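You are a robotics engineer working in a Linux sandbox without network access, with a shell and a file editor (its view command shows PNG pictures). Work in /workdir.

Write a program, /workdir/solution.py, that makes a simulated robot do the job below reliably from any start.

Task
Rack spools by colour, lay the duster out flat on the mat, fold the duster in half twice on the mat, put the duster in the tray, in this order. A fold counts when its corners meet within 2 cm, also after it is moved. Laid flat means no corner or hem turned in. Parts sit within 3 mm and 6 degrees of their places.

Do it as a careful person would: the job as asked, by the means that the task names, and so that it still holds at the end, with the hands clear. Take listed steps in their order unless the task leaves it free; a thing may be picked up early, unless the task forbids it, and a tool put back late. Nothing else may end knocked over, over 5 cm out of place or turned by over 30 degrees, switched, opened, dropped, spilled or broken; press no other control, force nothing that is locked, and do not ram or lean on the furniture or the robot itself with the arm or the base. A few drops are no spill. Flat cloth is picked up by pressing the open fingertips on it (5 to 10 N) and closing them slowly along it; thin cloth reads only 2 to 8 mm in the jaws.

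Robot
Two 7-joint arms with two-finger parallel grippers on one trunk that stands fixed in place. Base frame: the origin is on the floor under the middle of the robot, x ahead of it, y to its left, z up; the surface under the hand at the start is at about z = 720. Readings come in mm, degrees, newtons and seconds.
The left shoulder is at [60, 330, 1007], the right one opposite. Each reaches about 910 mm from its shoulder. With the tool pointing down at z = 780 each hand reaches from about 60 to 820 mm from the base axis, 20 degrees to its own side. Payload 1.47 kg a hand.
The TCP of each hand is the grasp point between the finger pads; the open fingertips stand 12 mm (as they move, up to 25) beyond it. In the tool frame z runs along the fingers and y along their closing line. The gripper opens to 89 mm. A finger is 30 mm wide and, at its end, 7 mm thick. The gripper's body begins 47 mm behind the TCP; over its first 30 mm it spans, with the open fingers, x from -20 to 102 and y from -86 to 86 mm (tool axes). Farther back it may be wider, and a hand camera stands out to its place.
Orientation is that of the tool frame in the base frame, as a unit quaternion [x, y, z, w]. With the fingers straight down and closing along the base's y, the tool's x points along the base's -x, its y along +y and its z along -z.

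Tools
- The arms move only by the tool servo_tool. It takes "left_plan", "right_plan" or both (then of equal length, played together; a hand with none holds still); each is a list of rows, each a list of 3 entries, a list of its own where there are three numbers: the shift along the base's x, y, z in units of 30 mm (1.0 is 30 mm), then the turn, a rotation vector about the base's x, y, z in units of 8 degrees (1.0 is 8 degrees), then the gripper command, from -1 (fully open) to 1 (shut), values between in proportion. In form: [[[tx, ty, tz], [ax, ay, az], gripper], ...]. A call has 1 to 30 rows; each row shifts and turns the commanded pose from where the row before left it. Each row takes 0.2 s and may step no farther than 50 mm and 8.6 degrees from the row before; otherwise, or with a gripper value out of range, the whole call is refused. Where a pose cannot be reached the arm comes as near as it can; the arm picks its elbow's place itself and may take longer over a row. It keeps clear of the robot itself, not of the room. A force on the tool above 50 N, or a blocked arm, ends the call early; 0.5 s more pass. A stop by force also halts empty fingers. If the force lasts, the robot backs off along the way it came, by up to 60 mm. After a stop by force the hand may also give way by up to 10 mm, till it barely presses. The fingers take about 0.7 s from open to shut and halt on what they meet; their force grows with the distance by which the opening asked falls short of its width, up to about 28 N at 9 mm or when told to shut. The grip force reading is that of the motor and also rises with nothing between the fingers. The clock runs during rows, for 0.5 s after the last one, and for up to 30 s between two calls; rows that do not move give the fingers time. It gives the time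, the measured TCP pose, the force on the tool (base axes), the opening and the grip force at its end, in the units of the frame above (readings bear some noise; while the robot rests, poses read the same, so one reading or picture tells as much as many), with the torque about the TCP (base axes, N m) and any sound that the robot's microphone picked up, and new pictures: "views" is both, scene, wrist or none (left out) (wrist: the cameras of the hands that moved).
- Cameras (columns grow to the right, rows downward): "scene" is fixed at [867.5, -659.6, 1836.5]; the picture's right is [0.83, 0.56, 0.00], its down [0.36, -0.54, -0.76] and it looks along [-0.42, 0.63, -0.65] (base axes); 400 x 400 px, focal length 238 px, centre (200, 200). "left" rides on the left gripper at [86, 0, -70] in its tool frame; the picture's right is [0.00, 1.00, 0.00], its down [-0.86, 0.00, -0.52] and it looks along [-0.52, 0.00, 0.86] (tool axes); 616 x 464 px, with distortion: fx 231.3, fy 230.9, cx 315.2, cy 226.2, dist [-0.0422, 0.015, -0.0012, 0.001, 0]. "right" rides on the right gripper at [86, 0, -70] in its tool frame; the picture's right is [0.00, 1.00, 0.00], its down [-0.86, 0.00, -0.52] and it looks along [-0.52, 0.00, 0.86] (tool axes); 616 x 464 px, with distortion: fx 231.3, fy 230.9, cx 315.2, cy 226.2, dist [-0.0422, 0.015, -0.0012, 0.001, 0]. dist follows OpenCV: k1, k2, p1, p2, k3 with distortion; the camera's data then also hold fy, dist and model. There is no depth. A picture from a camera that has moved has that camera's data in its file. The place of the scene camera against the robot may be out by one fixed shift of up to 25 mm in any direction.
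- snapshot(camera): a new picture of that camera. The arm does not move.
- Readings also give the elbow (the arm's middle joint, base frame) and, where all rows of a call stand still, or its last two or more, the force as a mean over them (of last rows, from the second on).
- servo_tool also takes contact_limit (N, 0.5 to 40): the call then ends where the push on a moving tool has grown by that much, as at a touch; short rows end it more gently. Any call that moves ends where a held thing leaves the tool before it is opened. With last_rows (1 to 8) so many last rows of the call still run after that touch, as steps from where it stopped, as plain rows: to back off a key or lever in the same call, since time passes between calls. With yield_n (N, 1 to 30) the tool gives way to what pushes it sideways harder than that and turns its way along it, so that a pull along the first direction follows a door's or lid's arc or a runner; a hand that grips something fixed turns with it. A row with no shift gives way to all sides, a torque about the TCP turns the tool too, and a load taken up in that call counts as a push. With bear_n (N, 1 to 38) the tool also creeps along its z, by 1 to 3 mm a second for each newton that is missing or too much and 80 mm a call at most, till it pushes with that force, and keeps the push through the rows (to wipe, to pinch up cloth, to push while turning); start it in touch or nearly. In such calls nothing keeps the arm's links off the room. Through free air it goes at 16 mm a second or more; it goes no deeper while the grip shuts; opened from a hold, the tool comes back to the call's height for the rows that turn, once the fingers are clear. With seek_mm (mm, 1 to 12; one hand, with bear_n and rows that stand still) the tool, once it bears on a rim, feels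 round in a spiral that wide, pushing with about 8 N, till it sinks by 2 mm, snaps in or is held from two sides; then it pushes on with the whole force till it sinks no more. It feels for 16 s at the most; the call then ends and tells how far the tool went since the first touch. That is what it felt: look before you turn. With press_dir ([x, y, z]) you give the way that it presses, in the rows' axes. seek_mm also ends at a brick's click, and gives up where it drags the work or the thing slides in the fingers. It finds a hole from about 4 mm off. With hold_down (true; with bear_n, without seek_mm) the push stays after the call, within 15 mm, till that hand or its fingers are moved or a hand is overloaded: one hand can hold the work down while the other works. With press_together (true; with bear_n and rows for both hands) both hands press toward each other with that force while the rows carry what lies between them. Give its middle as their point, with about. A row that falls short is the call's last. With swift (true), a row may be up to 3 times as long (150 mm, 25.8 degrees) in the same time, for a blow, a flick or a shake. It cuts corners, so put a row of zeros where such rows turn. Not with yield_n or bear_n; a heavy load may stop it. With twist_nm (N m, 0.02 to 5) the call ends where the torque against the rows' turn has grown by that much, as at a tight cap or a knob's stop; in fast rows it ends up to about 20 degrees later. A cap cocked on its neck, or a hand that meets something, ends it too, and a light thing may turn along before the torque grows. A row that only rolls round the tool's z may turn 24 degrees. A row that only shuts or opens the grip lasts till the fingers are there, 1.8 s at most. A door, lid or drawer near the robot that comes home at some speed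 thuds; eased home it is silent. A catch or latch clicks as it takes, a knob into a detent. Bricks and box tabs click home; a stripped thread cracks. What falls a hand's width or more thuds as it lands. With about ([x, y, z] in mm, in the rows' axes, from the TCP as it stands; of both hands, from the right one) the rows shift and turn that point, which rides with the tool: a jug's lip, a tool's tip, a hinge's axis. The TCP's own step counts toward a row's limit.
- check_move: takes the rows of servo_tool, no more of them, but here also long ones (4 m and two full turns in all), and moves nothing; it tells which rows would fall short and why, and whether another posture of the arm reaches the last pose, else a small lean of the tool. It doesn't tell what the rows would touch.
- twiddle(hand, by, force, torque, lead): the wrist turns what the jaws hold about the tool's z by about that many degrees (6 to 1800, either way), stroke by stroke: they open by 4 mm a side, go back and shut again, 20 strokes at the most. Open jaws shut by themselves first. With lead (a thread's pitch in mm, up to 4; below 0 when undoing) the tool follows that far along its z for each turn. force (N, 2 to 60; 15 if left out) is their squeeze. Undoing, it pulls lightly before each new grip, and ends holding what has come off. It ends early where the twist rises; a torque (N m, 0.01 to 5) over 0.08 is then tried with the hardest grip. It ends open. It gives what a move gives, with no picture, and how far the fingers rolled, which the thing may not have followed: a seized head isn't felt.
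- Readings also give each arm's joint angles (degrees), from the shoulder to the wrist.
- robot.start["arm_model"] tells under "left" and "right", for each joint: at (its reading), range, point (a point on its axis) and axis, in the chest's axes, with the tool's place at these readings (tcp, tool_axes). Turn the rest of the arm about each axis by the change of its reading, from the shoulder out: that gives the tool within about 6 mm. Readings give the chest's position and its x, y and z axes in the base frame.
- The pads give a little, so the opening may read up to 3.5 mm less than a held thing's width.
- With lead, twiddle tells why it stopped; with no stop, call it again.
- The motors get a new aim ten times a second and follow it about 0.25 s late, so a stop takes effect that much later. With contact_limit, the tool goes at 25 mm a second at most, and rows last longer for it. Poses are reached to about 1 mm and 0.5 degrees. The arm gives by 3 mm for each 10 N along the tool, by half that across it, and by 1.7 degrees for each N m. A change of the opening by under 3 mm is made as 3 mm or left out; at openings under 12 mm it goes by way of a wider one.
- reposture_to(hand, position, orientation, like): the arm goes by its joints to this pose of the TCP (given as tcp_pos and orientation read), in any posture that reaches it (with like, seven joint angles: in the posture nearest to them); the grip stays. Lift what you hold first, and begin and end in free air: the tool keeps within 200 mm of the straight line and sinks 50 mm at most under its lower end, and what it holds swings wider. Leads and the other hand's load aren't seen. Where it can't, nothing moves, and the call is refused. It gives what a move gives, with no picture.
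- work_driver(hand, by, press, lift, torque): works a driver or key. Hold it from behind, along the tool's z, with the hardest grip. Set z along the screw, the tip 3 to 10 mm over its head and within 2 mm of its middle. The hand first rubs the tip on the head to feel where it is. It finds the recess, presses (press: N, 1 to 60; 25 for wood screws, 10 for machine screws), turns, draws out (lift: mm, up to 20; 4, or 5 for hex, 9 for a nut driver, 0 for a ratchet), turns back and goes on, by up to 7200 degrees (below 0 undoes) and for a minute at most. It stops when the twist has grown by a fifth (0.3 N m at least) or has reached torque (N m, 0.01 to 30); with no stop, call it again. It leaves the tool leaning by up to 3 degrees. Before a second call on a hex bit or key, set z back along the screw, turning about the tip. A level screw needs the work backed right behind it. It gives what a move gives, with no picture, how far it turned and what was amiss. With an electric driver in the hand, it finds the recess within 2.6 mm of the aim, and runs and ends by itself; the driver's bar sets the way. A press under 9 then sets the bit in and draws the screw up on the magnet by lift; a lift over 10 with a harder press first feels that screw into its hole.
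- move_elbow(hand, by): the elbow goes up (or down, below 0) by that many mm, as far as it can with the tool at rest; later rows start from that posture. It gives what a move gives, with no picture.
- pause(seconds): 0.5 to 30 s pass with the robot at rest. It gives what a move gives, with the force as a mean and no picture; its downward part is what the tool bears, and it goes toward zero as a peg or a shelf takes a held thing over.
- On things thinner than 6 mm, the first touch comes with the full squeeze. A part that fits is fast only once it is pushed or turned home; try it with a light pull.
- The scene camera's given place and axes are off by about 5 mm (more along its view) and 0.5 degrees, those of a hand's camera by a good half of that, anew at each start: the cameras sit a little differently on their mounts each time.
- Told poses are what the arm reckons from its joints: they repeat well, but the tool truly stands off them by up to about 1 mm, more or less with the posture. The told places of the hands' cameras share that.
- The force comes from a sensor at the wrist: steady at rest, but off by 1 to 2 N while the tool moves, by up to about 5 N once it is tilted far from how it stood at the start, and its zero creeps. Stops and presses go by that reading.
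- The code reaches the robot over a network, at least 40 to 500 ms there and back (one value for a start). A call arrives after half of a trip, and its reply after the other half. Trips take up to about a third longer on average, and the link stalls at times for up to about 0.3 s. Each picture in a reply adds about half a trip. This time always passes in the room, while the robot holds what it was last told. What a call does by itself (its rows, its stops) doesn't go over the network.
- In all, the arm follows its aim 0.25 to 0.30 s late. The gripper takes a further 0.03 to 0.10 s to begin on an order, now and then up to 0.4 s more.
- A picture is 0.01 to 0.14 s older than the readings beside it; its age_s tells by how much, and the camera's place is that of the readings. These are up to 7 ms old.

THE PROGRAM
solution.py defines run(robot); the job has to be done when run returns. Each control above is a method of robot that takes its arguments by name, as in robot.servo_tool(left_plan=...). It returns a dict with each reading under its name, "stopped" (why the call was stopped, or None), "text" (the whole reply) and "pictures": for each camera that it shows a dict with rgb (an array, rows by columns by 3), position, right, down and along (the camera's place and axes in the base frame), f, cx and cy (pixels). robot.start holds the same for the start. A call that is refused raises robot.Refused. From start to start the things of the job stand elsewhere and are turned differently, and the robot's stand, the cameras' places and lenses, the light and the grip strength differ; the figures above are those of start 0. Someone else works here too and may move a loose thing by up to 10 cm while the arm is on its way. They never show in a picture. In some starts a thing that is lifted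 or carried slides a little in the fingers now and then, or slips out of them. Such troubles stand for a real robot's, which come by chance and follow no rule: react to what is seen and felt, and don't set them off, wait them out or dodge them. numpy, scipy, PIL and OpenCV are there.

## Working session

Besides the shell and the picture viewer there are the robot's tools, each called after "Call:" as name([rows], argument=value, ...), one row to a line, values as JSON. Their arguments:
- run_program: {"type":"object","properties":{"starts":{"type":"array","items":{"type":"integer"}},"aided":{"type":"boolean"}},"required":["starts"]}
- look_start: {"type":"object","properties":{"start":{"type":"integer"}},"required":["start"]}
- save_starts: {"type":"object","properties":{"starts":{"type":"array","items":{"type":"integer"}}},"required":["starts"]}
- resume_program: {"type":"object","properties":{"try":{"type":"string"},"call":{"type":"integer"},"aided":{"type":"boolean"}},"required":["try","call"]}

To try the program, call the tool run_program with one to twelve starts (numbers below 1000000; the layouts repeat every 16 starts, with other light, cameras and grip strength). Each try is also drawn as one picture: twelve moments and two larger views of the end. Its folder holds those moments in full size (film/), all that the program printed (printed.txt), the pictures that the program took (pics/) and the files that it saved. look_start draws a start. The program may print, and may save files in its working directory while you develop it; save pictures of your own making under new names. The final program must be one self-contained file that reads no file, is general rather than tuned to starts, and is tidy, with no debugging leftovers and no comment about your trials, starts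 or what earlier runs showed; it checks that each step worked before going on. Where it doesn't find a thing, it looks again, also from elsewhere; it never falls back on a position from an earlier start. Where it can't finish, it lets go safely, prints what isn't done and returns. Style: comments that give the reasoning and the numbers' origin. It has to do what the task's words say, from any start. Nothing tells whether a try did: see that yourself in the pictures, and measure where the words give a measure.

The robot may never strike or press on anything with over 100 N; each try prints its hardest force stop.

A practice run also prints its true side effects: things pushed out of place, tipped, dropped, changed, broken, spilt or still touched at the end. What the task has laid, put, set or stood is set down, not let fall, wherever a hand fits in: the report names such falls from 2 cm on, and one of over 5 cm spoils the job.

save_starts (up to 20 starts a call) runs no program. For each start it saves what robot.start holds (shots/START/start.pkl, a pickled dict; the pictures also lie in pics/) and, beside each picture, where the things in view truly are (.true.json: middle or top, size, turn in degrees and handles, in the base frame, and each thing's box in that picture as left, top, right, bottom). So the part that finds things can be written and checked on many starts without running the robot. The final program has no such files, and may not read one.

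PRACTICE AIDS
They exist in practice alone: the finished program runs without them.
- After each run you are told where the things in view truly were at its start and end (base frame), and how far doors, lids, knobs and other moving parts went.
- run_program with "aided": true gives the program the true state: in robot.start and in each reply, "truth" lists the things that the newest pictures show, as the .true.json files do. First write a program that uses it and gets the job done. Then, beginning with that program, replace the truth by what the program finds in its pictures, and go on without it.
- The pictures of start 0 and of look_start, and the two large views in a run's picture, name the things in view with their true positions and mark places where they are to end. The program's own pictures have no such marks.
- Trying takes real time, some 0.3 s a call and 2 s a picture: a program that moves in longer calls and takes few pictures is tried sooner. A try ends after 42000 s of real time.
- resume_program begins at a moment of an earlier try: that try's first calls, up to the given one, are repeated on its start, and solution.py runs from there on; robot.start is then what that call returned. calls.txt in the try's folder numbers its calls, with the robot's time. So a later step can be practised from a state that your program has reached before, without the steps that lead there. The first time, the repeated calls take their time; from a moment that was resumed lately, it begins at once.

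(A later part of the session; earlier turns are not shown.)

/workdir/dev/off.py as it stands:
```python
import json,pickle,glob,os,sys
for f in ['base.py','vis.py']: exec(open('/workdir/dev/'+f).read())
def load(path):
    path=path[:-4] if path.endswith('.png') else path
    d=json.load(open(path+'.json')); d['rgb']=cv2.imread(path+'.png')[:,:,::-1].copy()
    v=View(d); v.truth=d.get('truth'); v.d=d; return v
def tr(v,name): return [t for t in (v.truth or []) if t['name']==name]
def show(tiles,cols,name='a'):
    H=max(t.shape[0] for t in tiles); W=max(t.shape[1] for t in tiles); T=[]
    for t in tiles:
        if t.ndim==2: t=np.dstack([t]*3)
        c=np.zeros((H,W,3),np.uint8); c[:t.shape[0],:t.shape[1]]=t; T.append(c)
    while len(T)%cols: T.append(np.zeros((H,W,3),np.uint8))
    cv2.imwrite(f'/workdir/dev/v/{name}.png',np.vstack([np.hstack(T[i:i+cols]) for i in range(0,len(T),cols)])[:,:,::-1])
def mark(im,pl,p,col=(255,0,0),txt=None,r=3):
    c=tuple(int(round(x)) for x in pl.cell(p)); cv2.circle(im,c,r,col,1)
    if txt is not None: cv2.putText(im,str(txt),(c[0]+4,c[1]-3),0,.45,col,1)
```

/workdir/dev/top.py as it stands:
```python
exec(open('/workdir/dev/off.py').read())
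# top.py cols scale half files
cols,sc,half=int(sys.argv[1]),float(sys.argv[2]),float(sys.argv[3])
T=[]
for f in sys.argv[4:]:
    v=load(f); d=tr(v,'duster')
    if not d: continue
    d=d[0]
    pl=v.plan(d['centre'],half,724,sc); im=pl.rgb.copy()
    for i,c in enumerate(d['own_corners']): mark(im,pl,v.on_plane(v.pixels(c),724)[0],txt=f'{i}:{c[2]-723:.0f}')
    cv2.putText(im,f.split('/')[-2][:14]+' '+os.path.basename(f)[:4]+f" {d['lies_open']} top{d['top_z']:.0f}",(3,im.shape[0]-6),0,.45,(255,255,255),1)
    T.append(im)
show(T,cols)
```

View /workdir/dev/v/a.png

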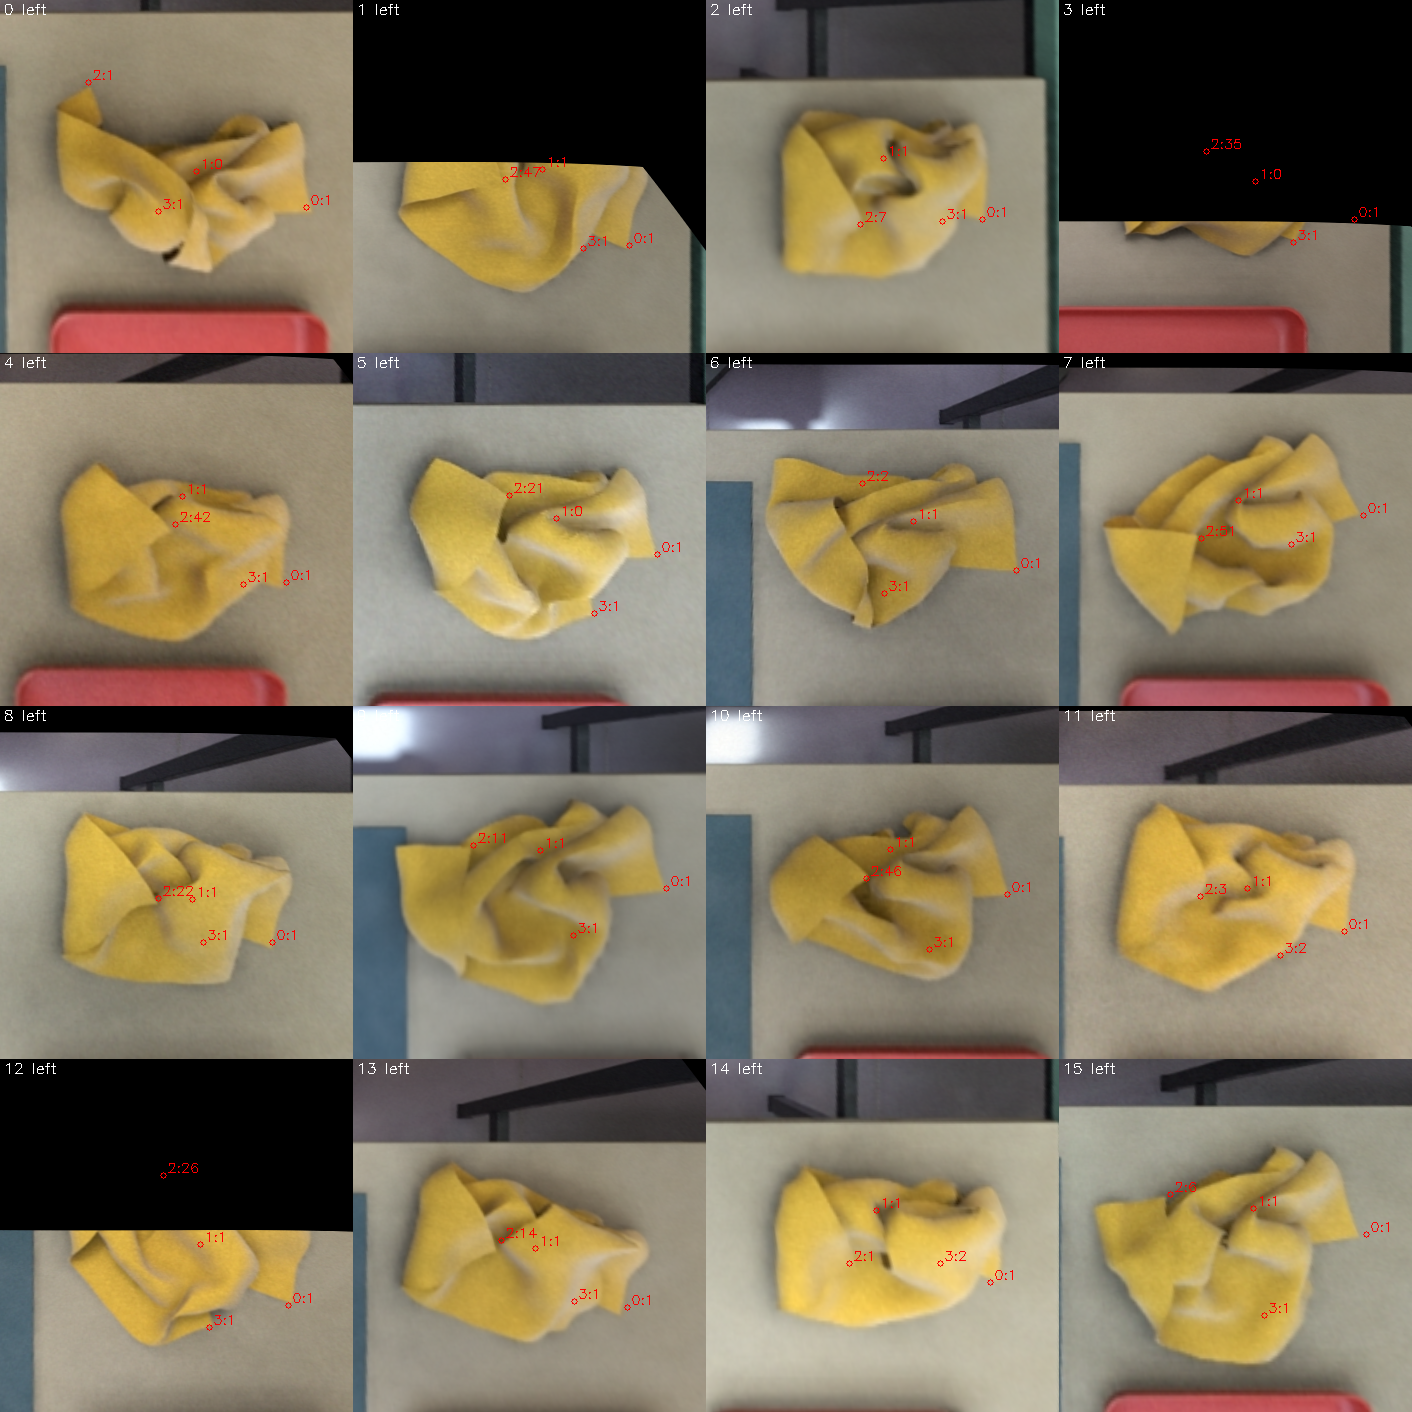

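```bash
cd /workdir && for r in 006 007 008 009 010 012 013; do echo == $r; grep -E "^   C|pinch|grab" runs/$r*/log.txt | cut -c1-170 | tail -8; done; python3 dev/top.py 4 1.4 250 $(for r in 006_start0 007_start0 008_start0 009_start0 010_start0 012_start0 011_start10 011_start15 011_start2 011_start5 011_start6 011_start9; do ls runs/$r/p[0-9]*_left.png 2>/dev/null| tail -1; done)
```

```text
== 006
   C before f7 [[426, 240, 727], [614, 31, 724], [444, -137, 737], [613, 51, 724]] top 760.0 open 0.48
   C lifted [[454, 241, 721], [614, 30, 724], [443, -140, 736], [613, 33, 766]] top 776.0 open 0.48
   C before f2.5 [[454, 241, 721], [614, 30, 724], [443, -140, 736], [617, 44, 724]] top 754.0 open 0.49
   C lifted [[463, 240, 721], [614, 30, 724], [445, -141, 731], [606, 20, 742]] top 779.0 open 0.47
   C before f2.5 [[462, 241, 721], [615, 30, 724], [446, -142, 730], [625, 30, 724]] top 753.0 open 0.49
   C lifted [[492, 241, 721], [614, 30, 724], [461, -143, 727], [590, 32, 748]] top 806.0 open 0.47
   C before f7 [[491, 242, 721], [615, 30, 724], [461, -144, 725], [607, 30, 726]] top 748.0 open 0.51
   C lifted [[510, 238, 721], [614, 30, 724], [467, -145, 726], [571, 45, 747]] top 804.0 open 0.46
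== 007
   C before f8 [[426, 240, 727], [614, 31, 724], [444, -137, 737], [613, 51, 724]] top 760.0 open 0.48
   C lifted [[486, 242, 727], [589, 40, 771], [447, -141, 736], [596, 40, 802]] top 805.0 open 0.43
   C before f8 [[484, 243, 728], [604, 24, 728], [447, -141, 736], [616, 37, 730]] top 751.0 open 0.47
   C lifted [[503, 239, 726], [593, 30, 769], [444, -142, 736], [610, 29, 797]] top 807.0 open 0.44
   C before f25 [[503, 239, 726], [608, 2, 724], [446, -142, 735], [620, 36, 731]] top 753.0 open 0.47
   C lifted [[502, 240, 727], [617, -2, 724], [445, -143, 736], [622, 18, 761]] top 767.0 open 0.47
== 008
   C tri [[440, 239, 738], [614, 31, 724], [444, -137, 737], [613, 51, 724]] top 762.0 open 0.48
   C taut [[440, 183, 1042], [492, 140, 796], [394, 40, 721], [491, 146, 811]] top 1047.0 open 0.1
   C laid [[724, 175, 735], [502, 110, 724], [352, 73, 716], [530, 115, 728]] top 749.0 open 0.31
[24 t=101.4 w=118] unpinch | l [709.6, 160.6, 749.0] y45 l-0,-0 F[0.0, 0.5, 0.6] g31.8 | r [711.3, -110.0, 748.1] y-45 l0,0 F[0.8, 1.0, 2.7] g31.5
   C end [[728, 168, 728], [502, 110, 724], [353, 72, 717], [530, 115, 728]] top 750.0 open 0.31
== 009
   C tri [[440, 239, 738], [614, 31, 724], [444, -137, 737], [613, 51, 724]] top 762.0 open 0.48
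   C taut [[439, 155, 1041], [445, 140, 802], [429, -116, 788], [440, -113, 1038]] top 1046.0 open 0.17
   C laid [[725, 147, 736], [503, 106, 731], [469, -106, 724], [730, -104, 736]] top 761.0 open 0.67
[17 t=96.4 w=123] unpinch | l [710.8, 131.4, 749.0] y45 l-0,-0 F[-0.7, -0.4, 2.1] g31.8 | r [709.9, -84.7, 749.9] y-45 l0,-0 F[-0.1, -0.9, 1.5] g31.5
   C end [[726, 149, 729], [503, 106, 731], [482, -124, 724], [731, -102, 730]] top 757.0 open 0.7
== 010
   C start [[726, 149, 729], [503, 106, 731], [482, -124, 724], [731, -102, 730]] top 757.0 open 0.7
   C taut [[487, -122, 807], [365, -90, 692], [478, -180, 790], [443, -141, 999]] top 1031.0 open 0.2
   C laid [[560, -98, 724], [396, -102, 725], [530, -131, 723], [725, -139, 724]] top 763.0 open 0.49
[30 t=152.6 w=135] unpinch | l [708.6, 170.7, 746.9] y90 l0,0 F[0.8, 0.9, 3.0] g42.3 | r [707.3, -124.1, 748.8] y-90 l-0,-0 F[0.7, 0.4, 0.5] g42.0
   C end [[560, -98, 724], [396, -102, 725], [530, -131, 723], [740, -135, 724]] top 763.0 open 0.49
== 012
   C start [[726, 149, 729], [503, 106, 731], [482, -124, 724], [731, -102, 730]] top 757.0 open 0.7
[4 t=112.5 w=29] pinch w48 | l [694.1, 128.3, 749.5] y90 l0,-0 F[-2.6, 0.8, 7.2] g4.5
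[7 t=123.7 w=77] pinch w42 | r [704.6, -87.4, 749.3] y-90 l0,0 F[-0.2, 0.1, 6.7] g3.1
   C taut [[451, 170, 1041], [430, 127, 844], [425, -84, 811], [440, -108, 1029]] top 1075.0 open 0.12
   C laid [[744, 167, 724], [546, 116, 730], [529, -85, 726], [748, -107, 724]] top 753.0 open 0.59
[18 t=140.4 w=151] unpinch | l [727.9, 146.9, 748.2] y90 l0,0 F[0.1, -0.1, -0.2] g44.4 | r [729.3, -97.2, 750.3] y-90 l4,1 F[1.1, -1.6, 2.5] g44.1
   C end [[759, 161, 737], [546, 116, 730], [529, -85, 726], [754, -104, 724]] top 756.0 open 0.62
== 013
   C near [[761, 157, 739], [546, 116, 729], [489, -73, 724], [757, -106, 724]] top 756.0 open 0.66
   C far [[767, 183, 724], [546, 116, 729], [492, -75, 724], [785, -89, 724]] top 756.0 open 0.71
```

View /workdir/dev/v/a.png

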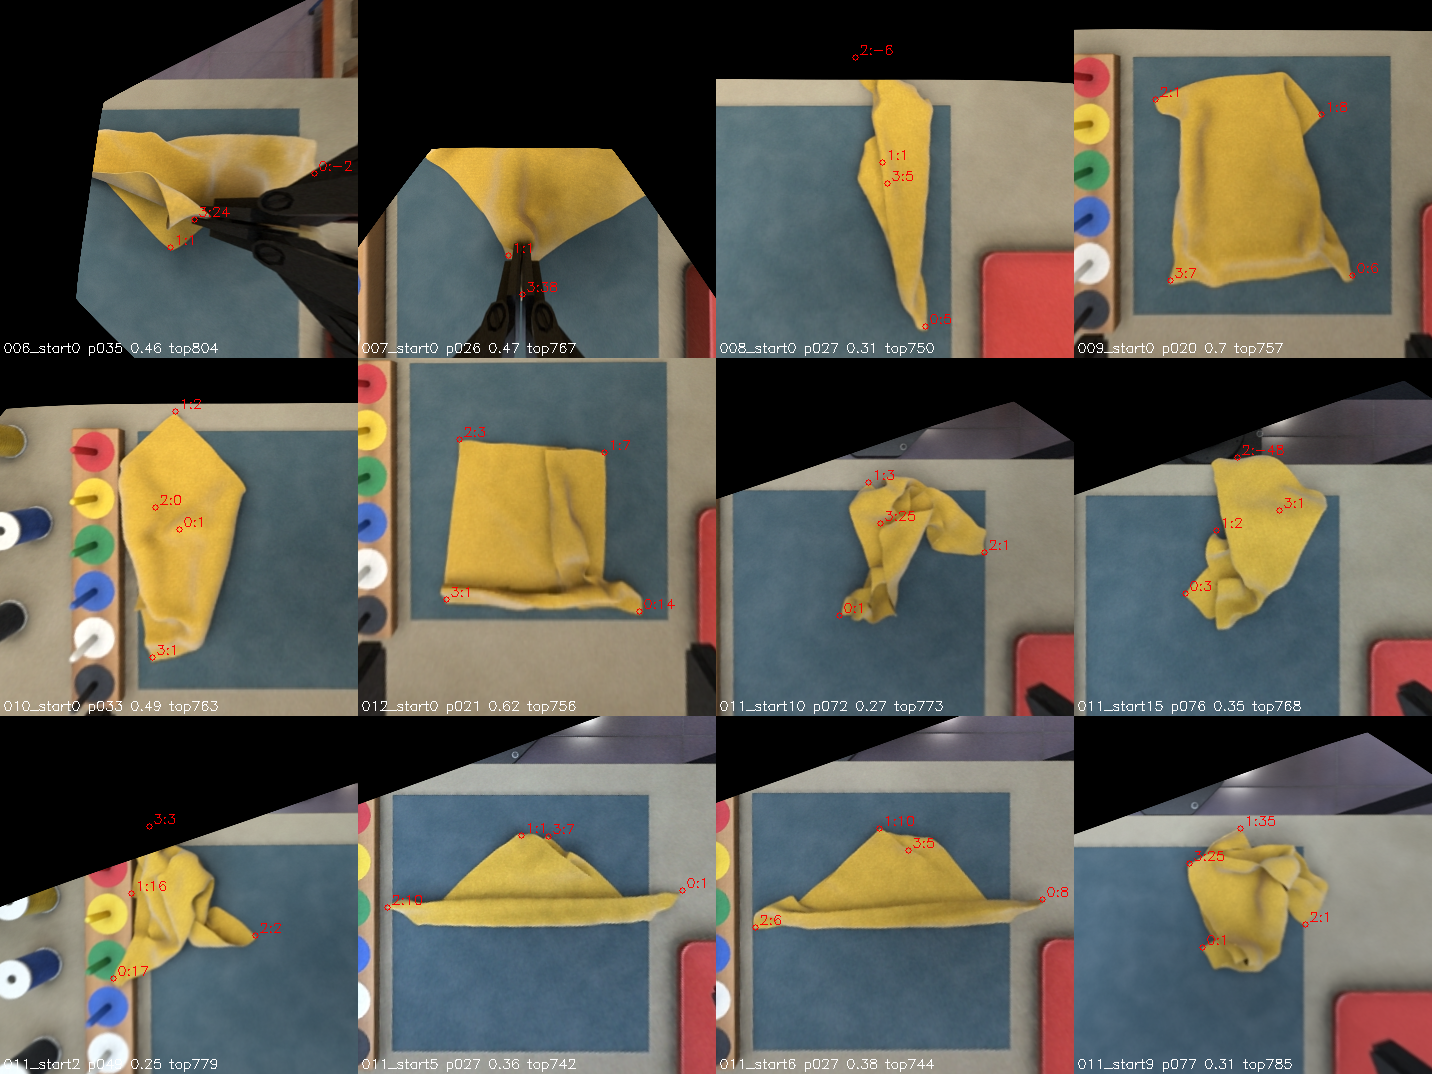

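```bash
cd /workdir && for r in runs/011*; do echo == $r; grep -E "C (hang|down)|tip|pinch" $r/log.txt | cut -c1-135 | head -13; done; python3 dev/top.py 6 1.9 260 $(for r in runs/011*; do ls $r/p[0-9]*_right.png | head -2; done)
```

```text
== runs/011_start10
[4 t=16.1 w=38] pinch w38 | l [478.8, 263.0, 745.6] y55 l0,-0 F[0.1, 0.0, 7.6] g2.0
   C hang [[533, -180, 1147], [503, -222, 912], [545, -168, 804], [558, -237, 927]] top 1159.0 open 0.12
   C down [[530, 176, 739], [502, -63, 724], [549, -154, 724], [553, -61, 724]] top 769.0 open 0.34
   tip [ 551. -151.] len 307 wedge 85
[17 t=46.8 w=125] pinch w42 | l [550.3, -123.5, 749.0] y273 l0,-0 F[-1.0, -0.1, 7.4] g2.4
   C hang [[501, -286, 887], [534, -231, 907], [512, -191, 1101], [491, -240, 1063]] top 1173.0 open 0.15
   C down [[517, -140, 726], [541, -51, 744], [536, 124, 721], [488, 18, 748]] top 773.0 open 0.26
   tip [ 526. -137.] len 292 wedge 50
[31 t=80.4 w=209] pinch w42 | l [548.1, -116.8, 749.0] y222 l0,0 F[-2.4, 3.4, 7.9] g2.8
   C hang [[535, -182, 1148], [488, -269, 957], [536, -247, 837], [553, -183, 941]] top 1168.0 open 0.11
   C down [[530, 175, 742], [511, 38, 723], [560, -167, 729], [543, 1, 730]] top 757.0 open 0.28
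   tip [ 554. -155.] len 312 wedge 67
[44 t=112.5 w=282] pinch w42 | l [548.2, -128.5, 749.1] y289 l1,0 F[1.3, 1.3, 6.9] g4.0
== runs/011_start15
[4 t=14.3 w=24] pinch w38 | l [379.0, 399.3, 746.1] y55 l0,-0 F[-0.7, -0.8, 8.0] g2.3
   C hang [[431, -73, 1149], [390, -153, 909], [441, -98, 798], [462, -128, 923]] top 1155.0 open 0.13
   C down [[429, 278, 736], [395, 48, 724], [437, -66, 724], [462, 21, 734]] top 758.0 open 0.33
   tip [464. -74.] len 331 wedge 80
[17 t=46.5 w=117] pinch w42 | l [459.9, -47.0, 750.4] y280 l0,-0 F[-0.6, 0.1, 7.0] g2.3
   C hang [[473, -114, 813], [395, -98, 899], [439, -53, 1110], [414, -83, 944]] top 1155.0 open 0.13
   C down [[479, -43, 724], [385, 90, 724], [453, 252, 721], [412, 129, 724]] top 756.0 open 0.47
   tip [498. -47.] len 310 wedge 106
[31 t=82.3 w=198] pinch w42 | l [496.1, -20.1, 749.3] y276 l0,-0 F[0.0, -0.1, 5.5] g2.9
   C hang [[425, -36, 1147], [465, -76, 949], [451, -117, 840], [444, -125, 929]] top 1163.0 open 0.12
   C down [[424, 312, 740], [448, 155, 723], [438, -39, 724], [452, 73, 728]] top 754.0 open 0.36
   tip [446. -43.] len 299 wedge 97
[45 t=118.6 w=285] pinch w42 | l [452.8, -16.8, 749.7] y261 l0,-0 F[0.6, 0.1, 6.1] g3.2
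== runs/011_start2
[4 t=13.0 w=25] pinch w38 | l [536.5, 375.2, 746.0] y55 l0,-0 F[-0.5, 0.1, 6.8] g2.6
   C hang [[584, -129, 1148], [481, -164, 939], [649, -189, 885], [588, -156, 1146]] top 1157.0 open 0.15
   C down [[580, 226, 740], [481, 56, 731], [673, -12, 724], [580, 202, 727]] top 763.0 open 0.36
   tip [604. -19.] len 225 wedge 144
[17 t=39.1 w=96] pinch w42 | l [601.9, 8.8, 748.7] y274 l0,-0 F[-1.3, -0.2, 5.8] g0.0
[20 t=44.6 w=111] pinch w47 | l [601.7, 11.2, 749.1] y274 l0,-0 F[-2.2, -0.3, 6.1] g0.6
[23 t=50.2 w=126] pinch w52 | l [601.2, 16.3, 749.0] y274 l0,0 F[-2.0, 0.2, 6.1] g1.3
   C hang [[588, -228, 726], [732, -85, 743], [532, -106, 724], [635, -161, 724]] top 794.0 open 0.29
   C down [[588, -228, 726], [732, -85, 743], [532, -106, 724], [635, -161, 724]] top 794.0 open 0.29
   tip [ 588. -222.] len 427 wedge 94
[34 t=76.5 w=164] pinch w42 | r [589.8, -193.7, 748.0] y-91 l-0,-0 F[-0.9, -0.7, 5.7] g0.0
[37 t=86.9 w=192] pinch w47 | r [590.8, -189.4, 748.4] y-91 l0,0 F[-0.2, -0.6, 6.5] g2.6
== runs/011_start5
[4 t=13.5 w=25] pinch w38 | l [494.5, 527.3, 746.1] y55 l0,0 F[-0.4, 0.2, 6.7] g2.5
   C hang [[529, 27, 1151], [557, -1, 910], [451, -56, 822], [538, 7, 914]] top 1152.0 open 0.13
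   C down [[529, 379, 738], [531, 146, 723], [507, -16, 724], [530, 187, 724]] top 748.0 open 0.43
   tip [509.  -9.] len 365 wedge 86
[15 t=40.6 w=116] pinch w42 | r [515.6, 19.5, 748.9] y-105 l0,0 F[-0.9, 1.0, 6.0] g4.0
== runs/011_start6
[4 t=15.4 w=26] pinch w38 | l [436.6, 618.2, 745.8] y55 l-0,0 F[-0.4, -0.2, 7.1] g2.0
   C hang [[480, 176, 1153], [414, 124, 902], [472, 58, 855], [433, 148, 934]] top 1154.0 open 0.11
   C down [[480, 527, 739], [457, 312, 724], [538, 141, 753], [459, 348, 724]] top 753.0 open 0.41
   tip [527. 150.] len 358 wedge 100
[15 t=40.5 w=104] pinch w42 | r [518.0, 178.0, 749.6] y-71 l0,-0 F[-0.9, -0.3, 6.2] g2.0
== runs/011_start9
[4 t=13.0 w=24] pinch w38 | l [465.4, 362.0, 746.1] y55 l0,-0 F[-0.1, 0.3, 7.8] g1.9
   C hang [[532, -76, 1149], [524, -94, 918], [592, -184, 848], [497, -101, 939]] top 1161.0 open 0.12
   C down [[529, 276, 738], [517, 116, 724], [589, -86, 743], [512, 105, 723]] top 765.0 open 0.42
   tip [587. -74.] len 334 wedge 95
[17 t=44.9 w=113] pinch w42 | l [581.3, -47.0, 749.8] y291 l1,0 F[3.0, 0.2, 6.9] g1.9
   C hang [[514, -51, 816], [555, -128, 935], [519, -62, 1143], [526, -168, 893]] top 1148.0 open 0.1
   C down [[521, 6, 729], [541, 46, 739], [545, 284, 734], [515, 10, 739]] top 756.0 open 0.27
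   tip [549.  -6.] len 262 wedge 113
[31 t=79.8 w=200] pinch w42 | l [551.1, 21.6, 751.5] y270 l0,-1 F[0.8, 0.3, 7.1] g3.7
   C hang [[500, -25, 1037], [574, -144, 882], [495, -184, 915], [548, -84, 1122]] top 1156.0 open 0.12
   C down [[551, 261, 721], [577, 25, 729], [456, 18, 727], [577, 271, 741]] top 770.0 open 0.29
   tip [518.  57.] len 199 wedge 65
[45 t=114.5 w=308] pinch w42 | l [511.3, 84.1, 753.3] y288 l0,0 F[-0.1, 1.6, 7.0] g5.9
```

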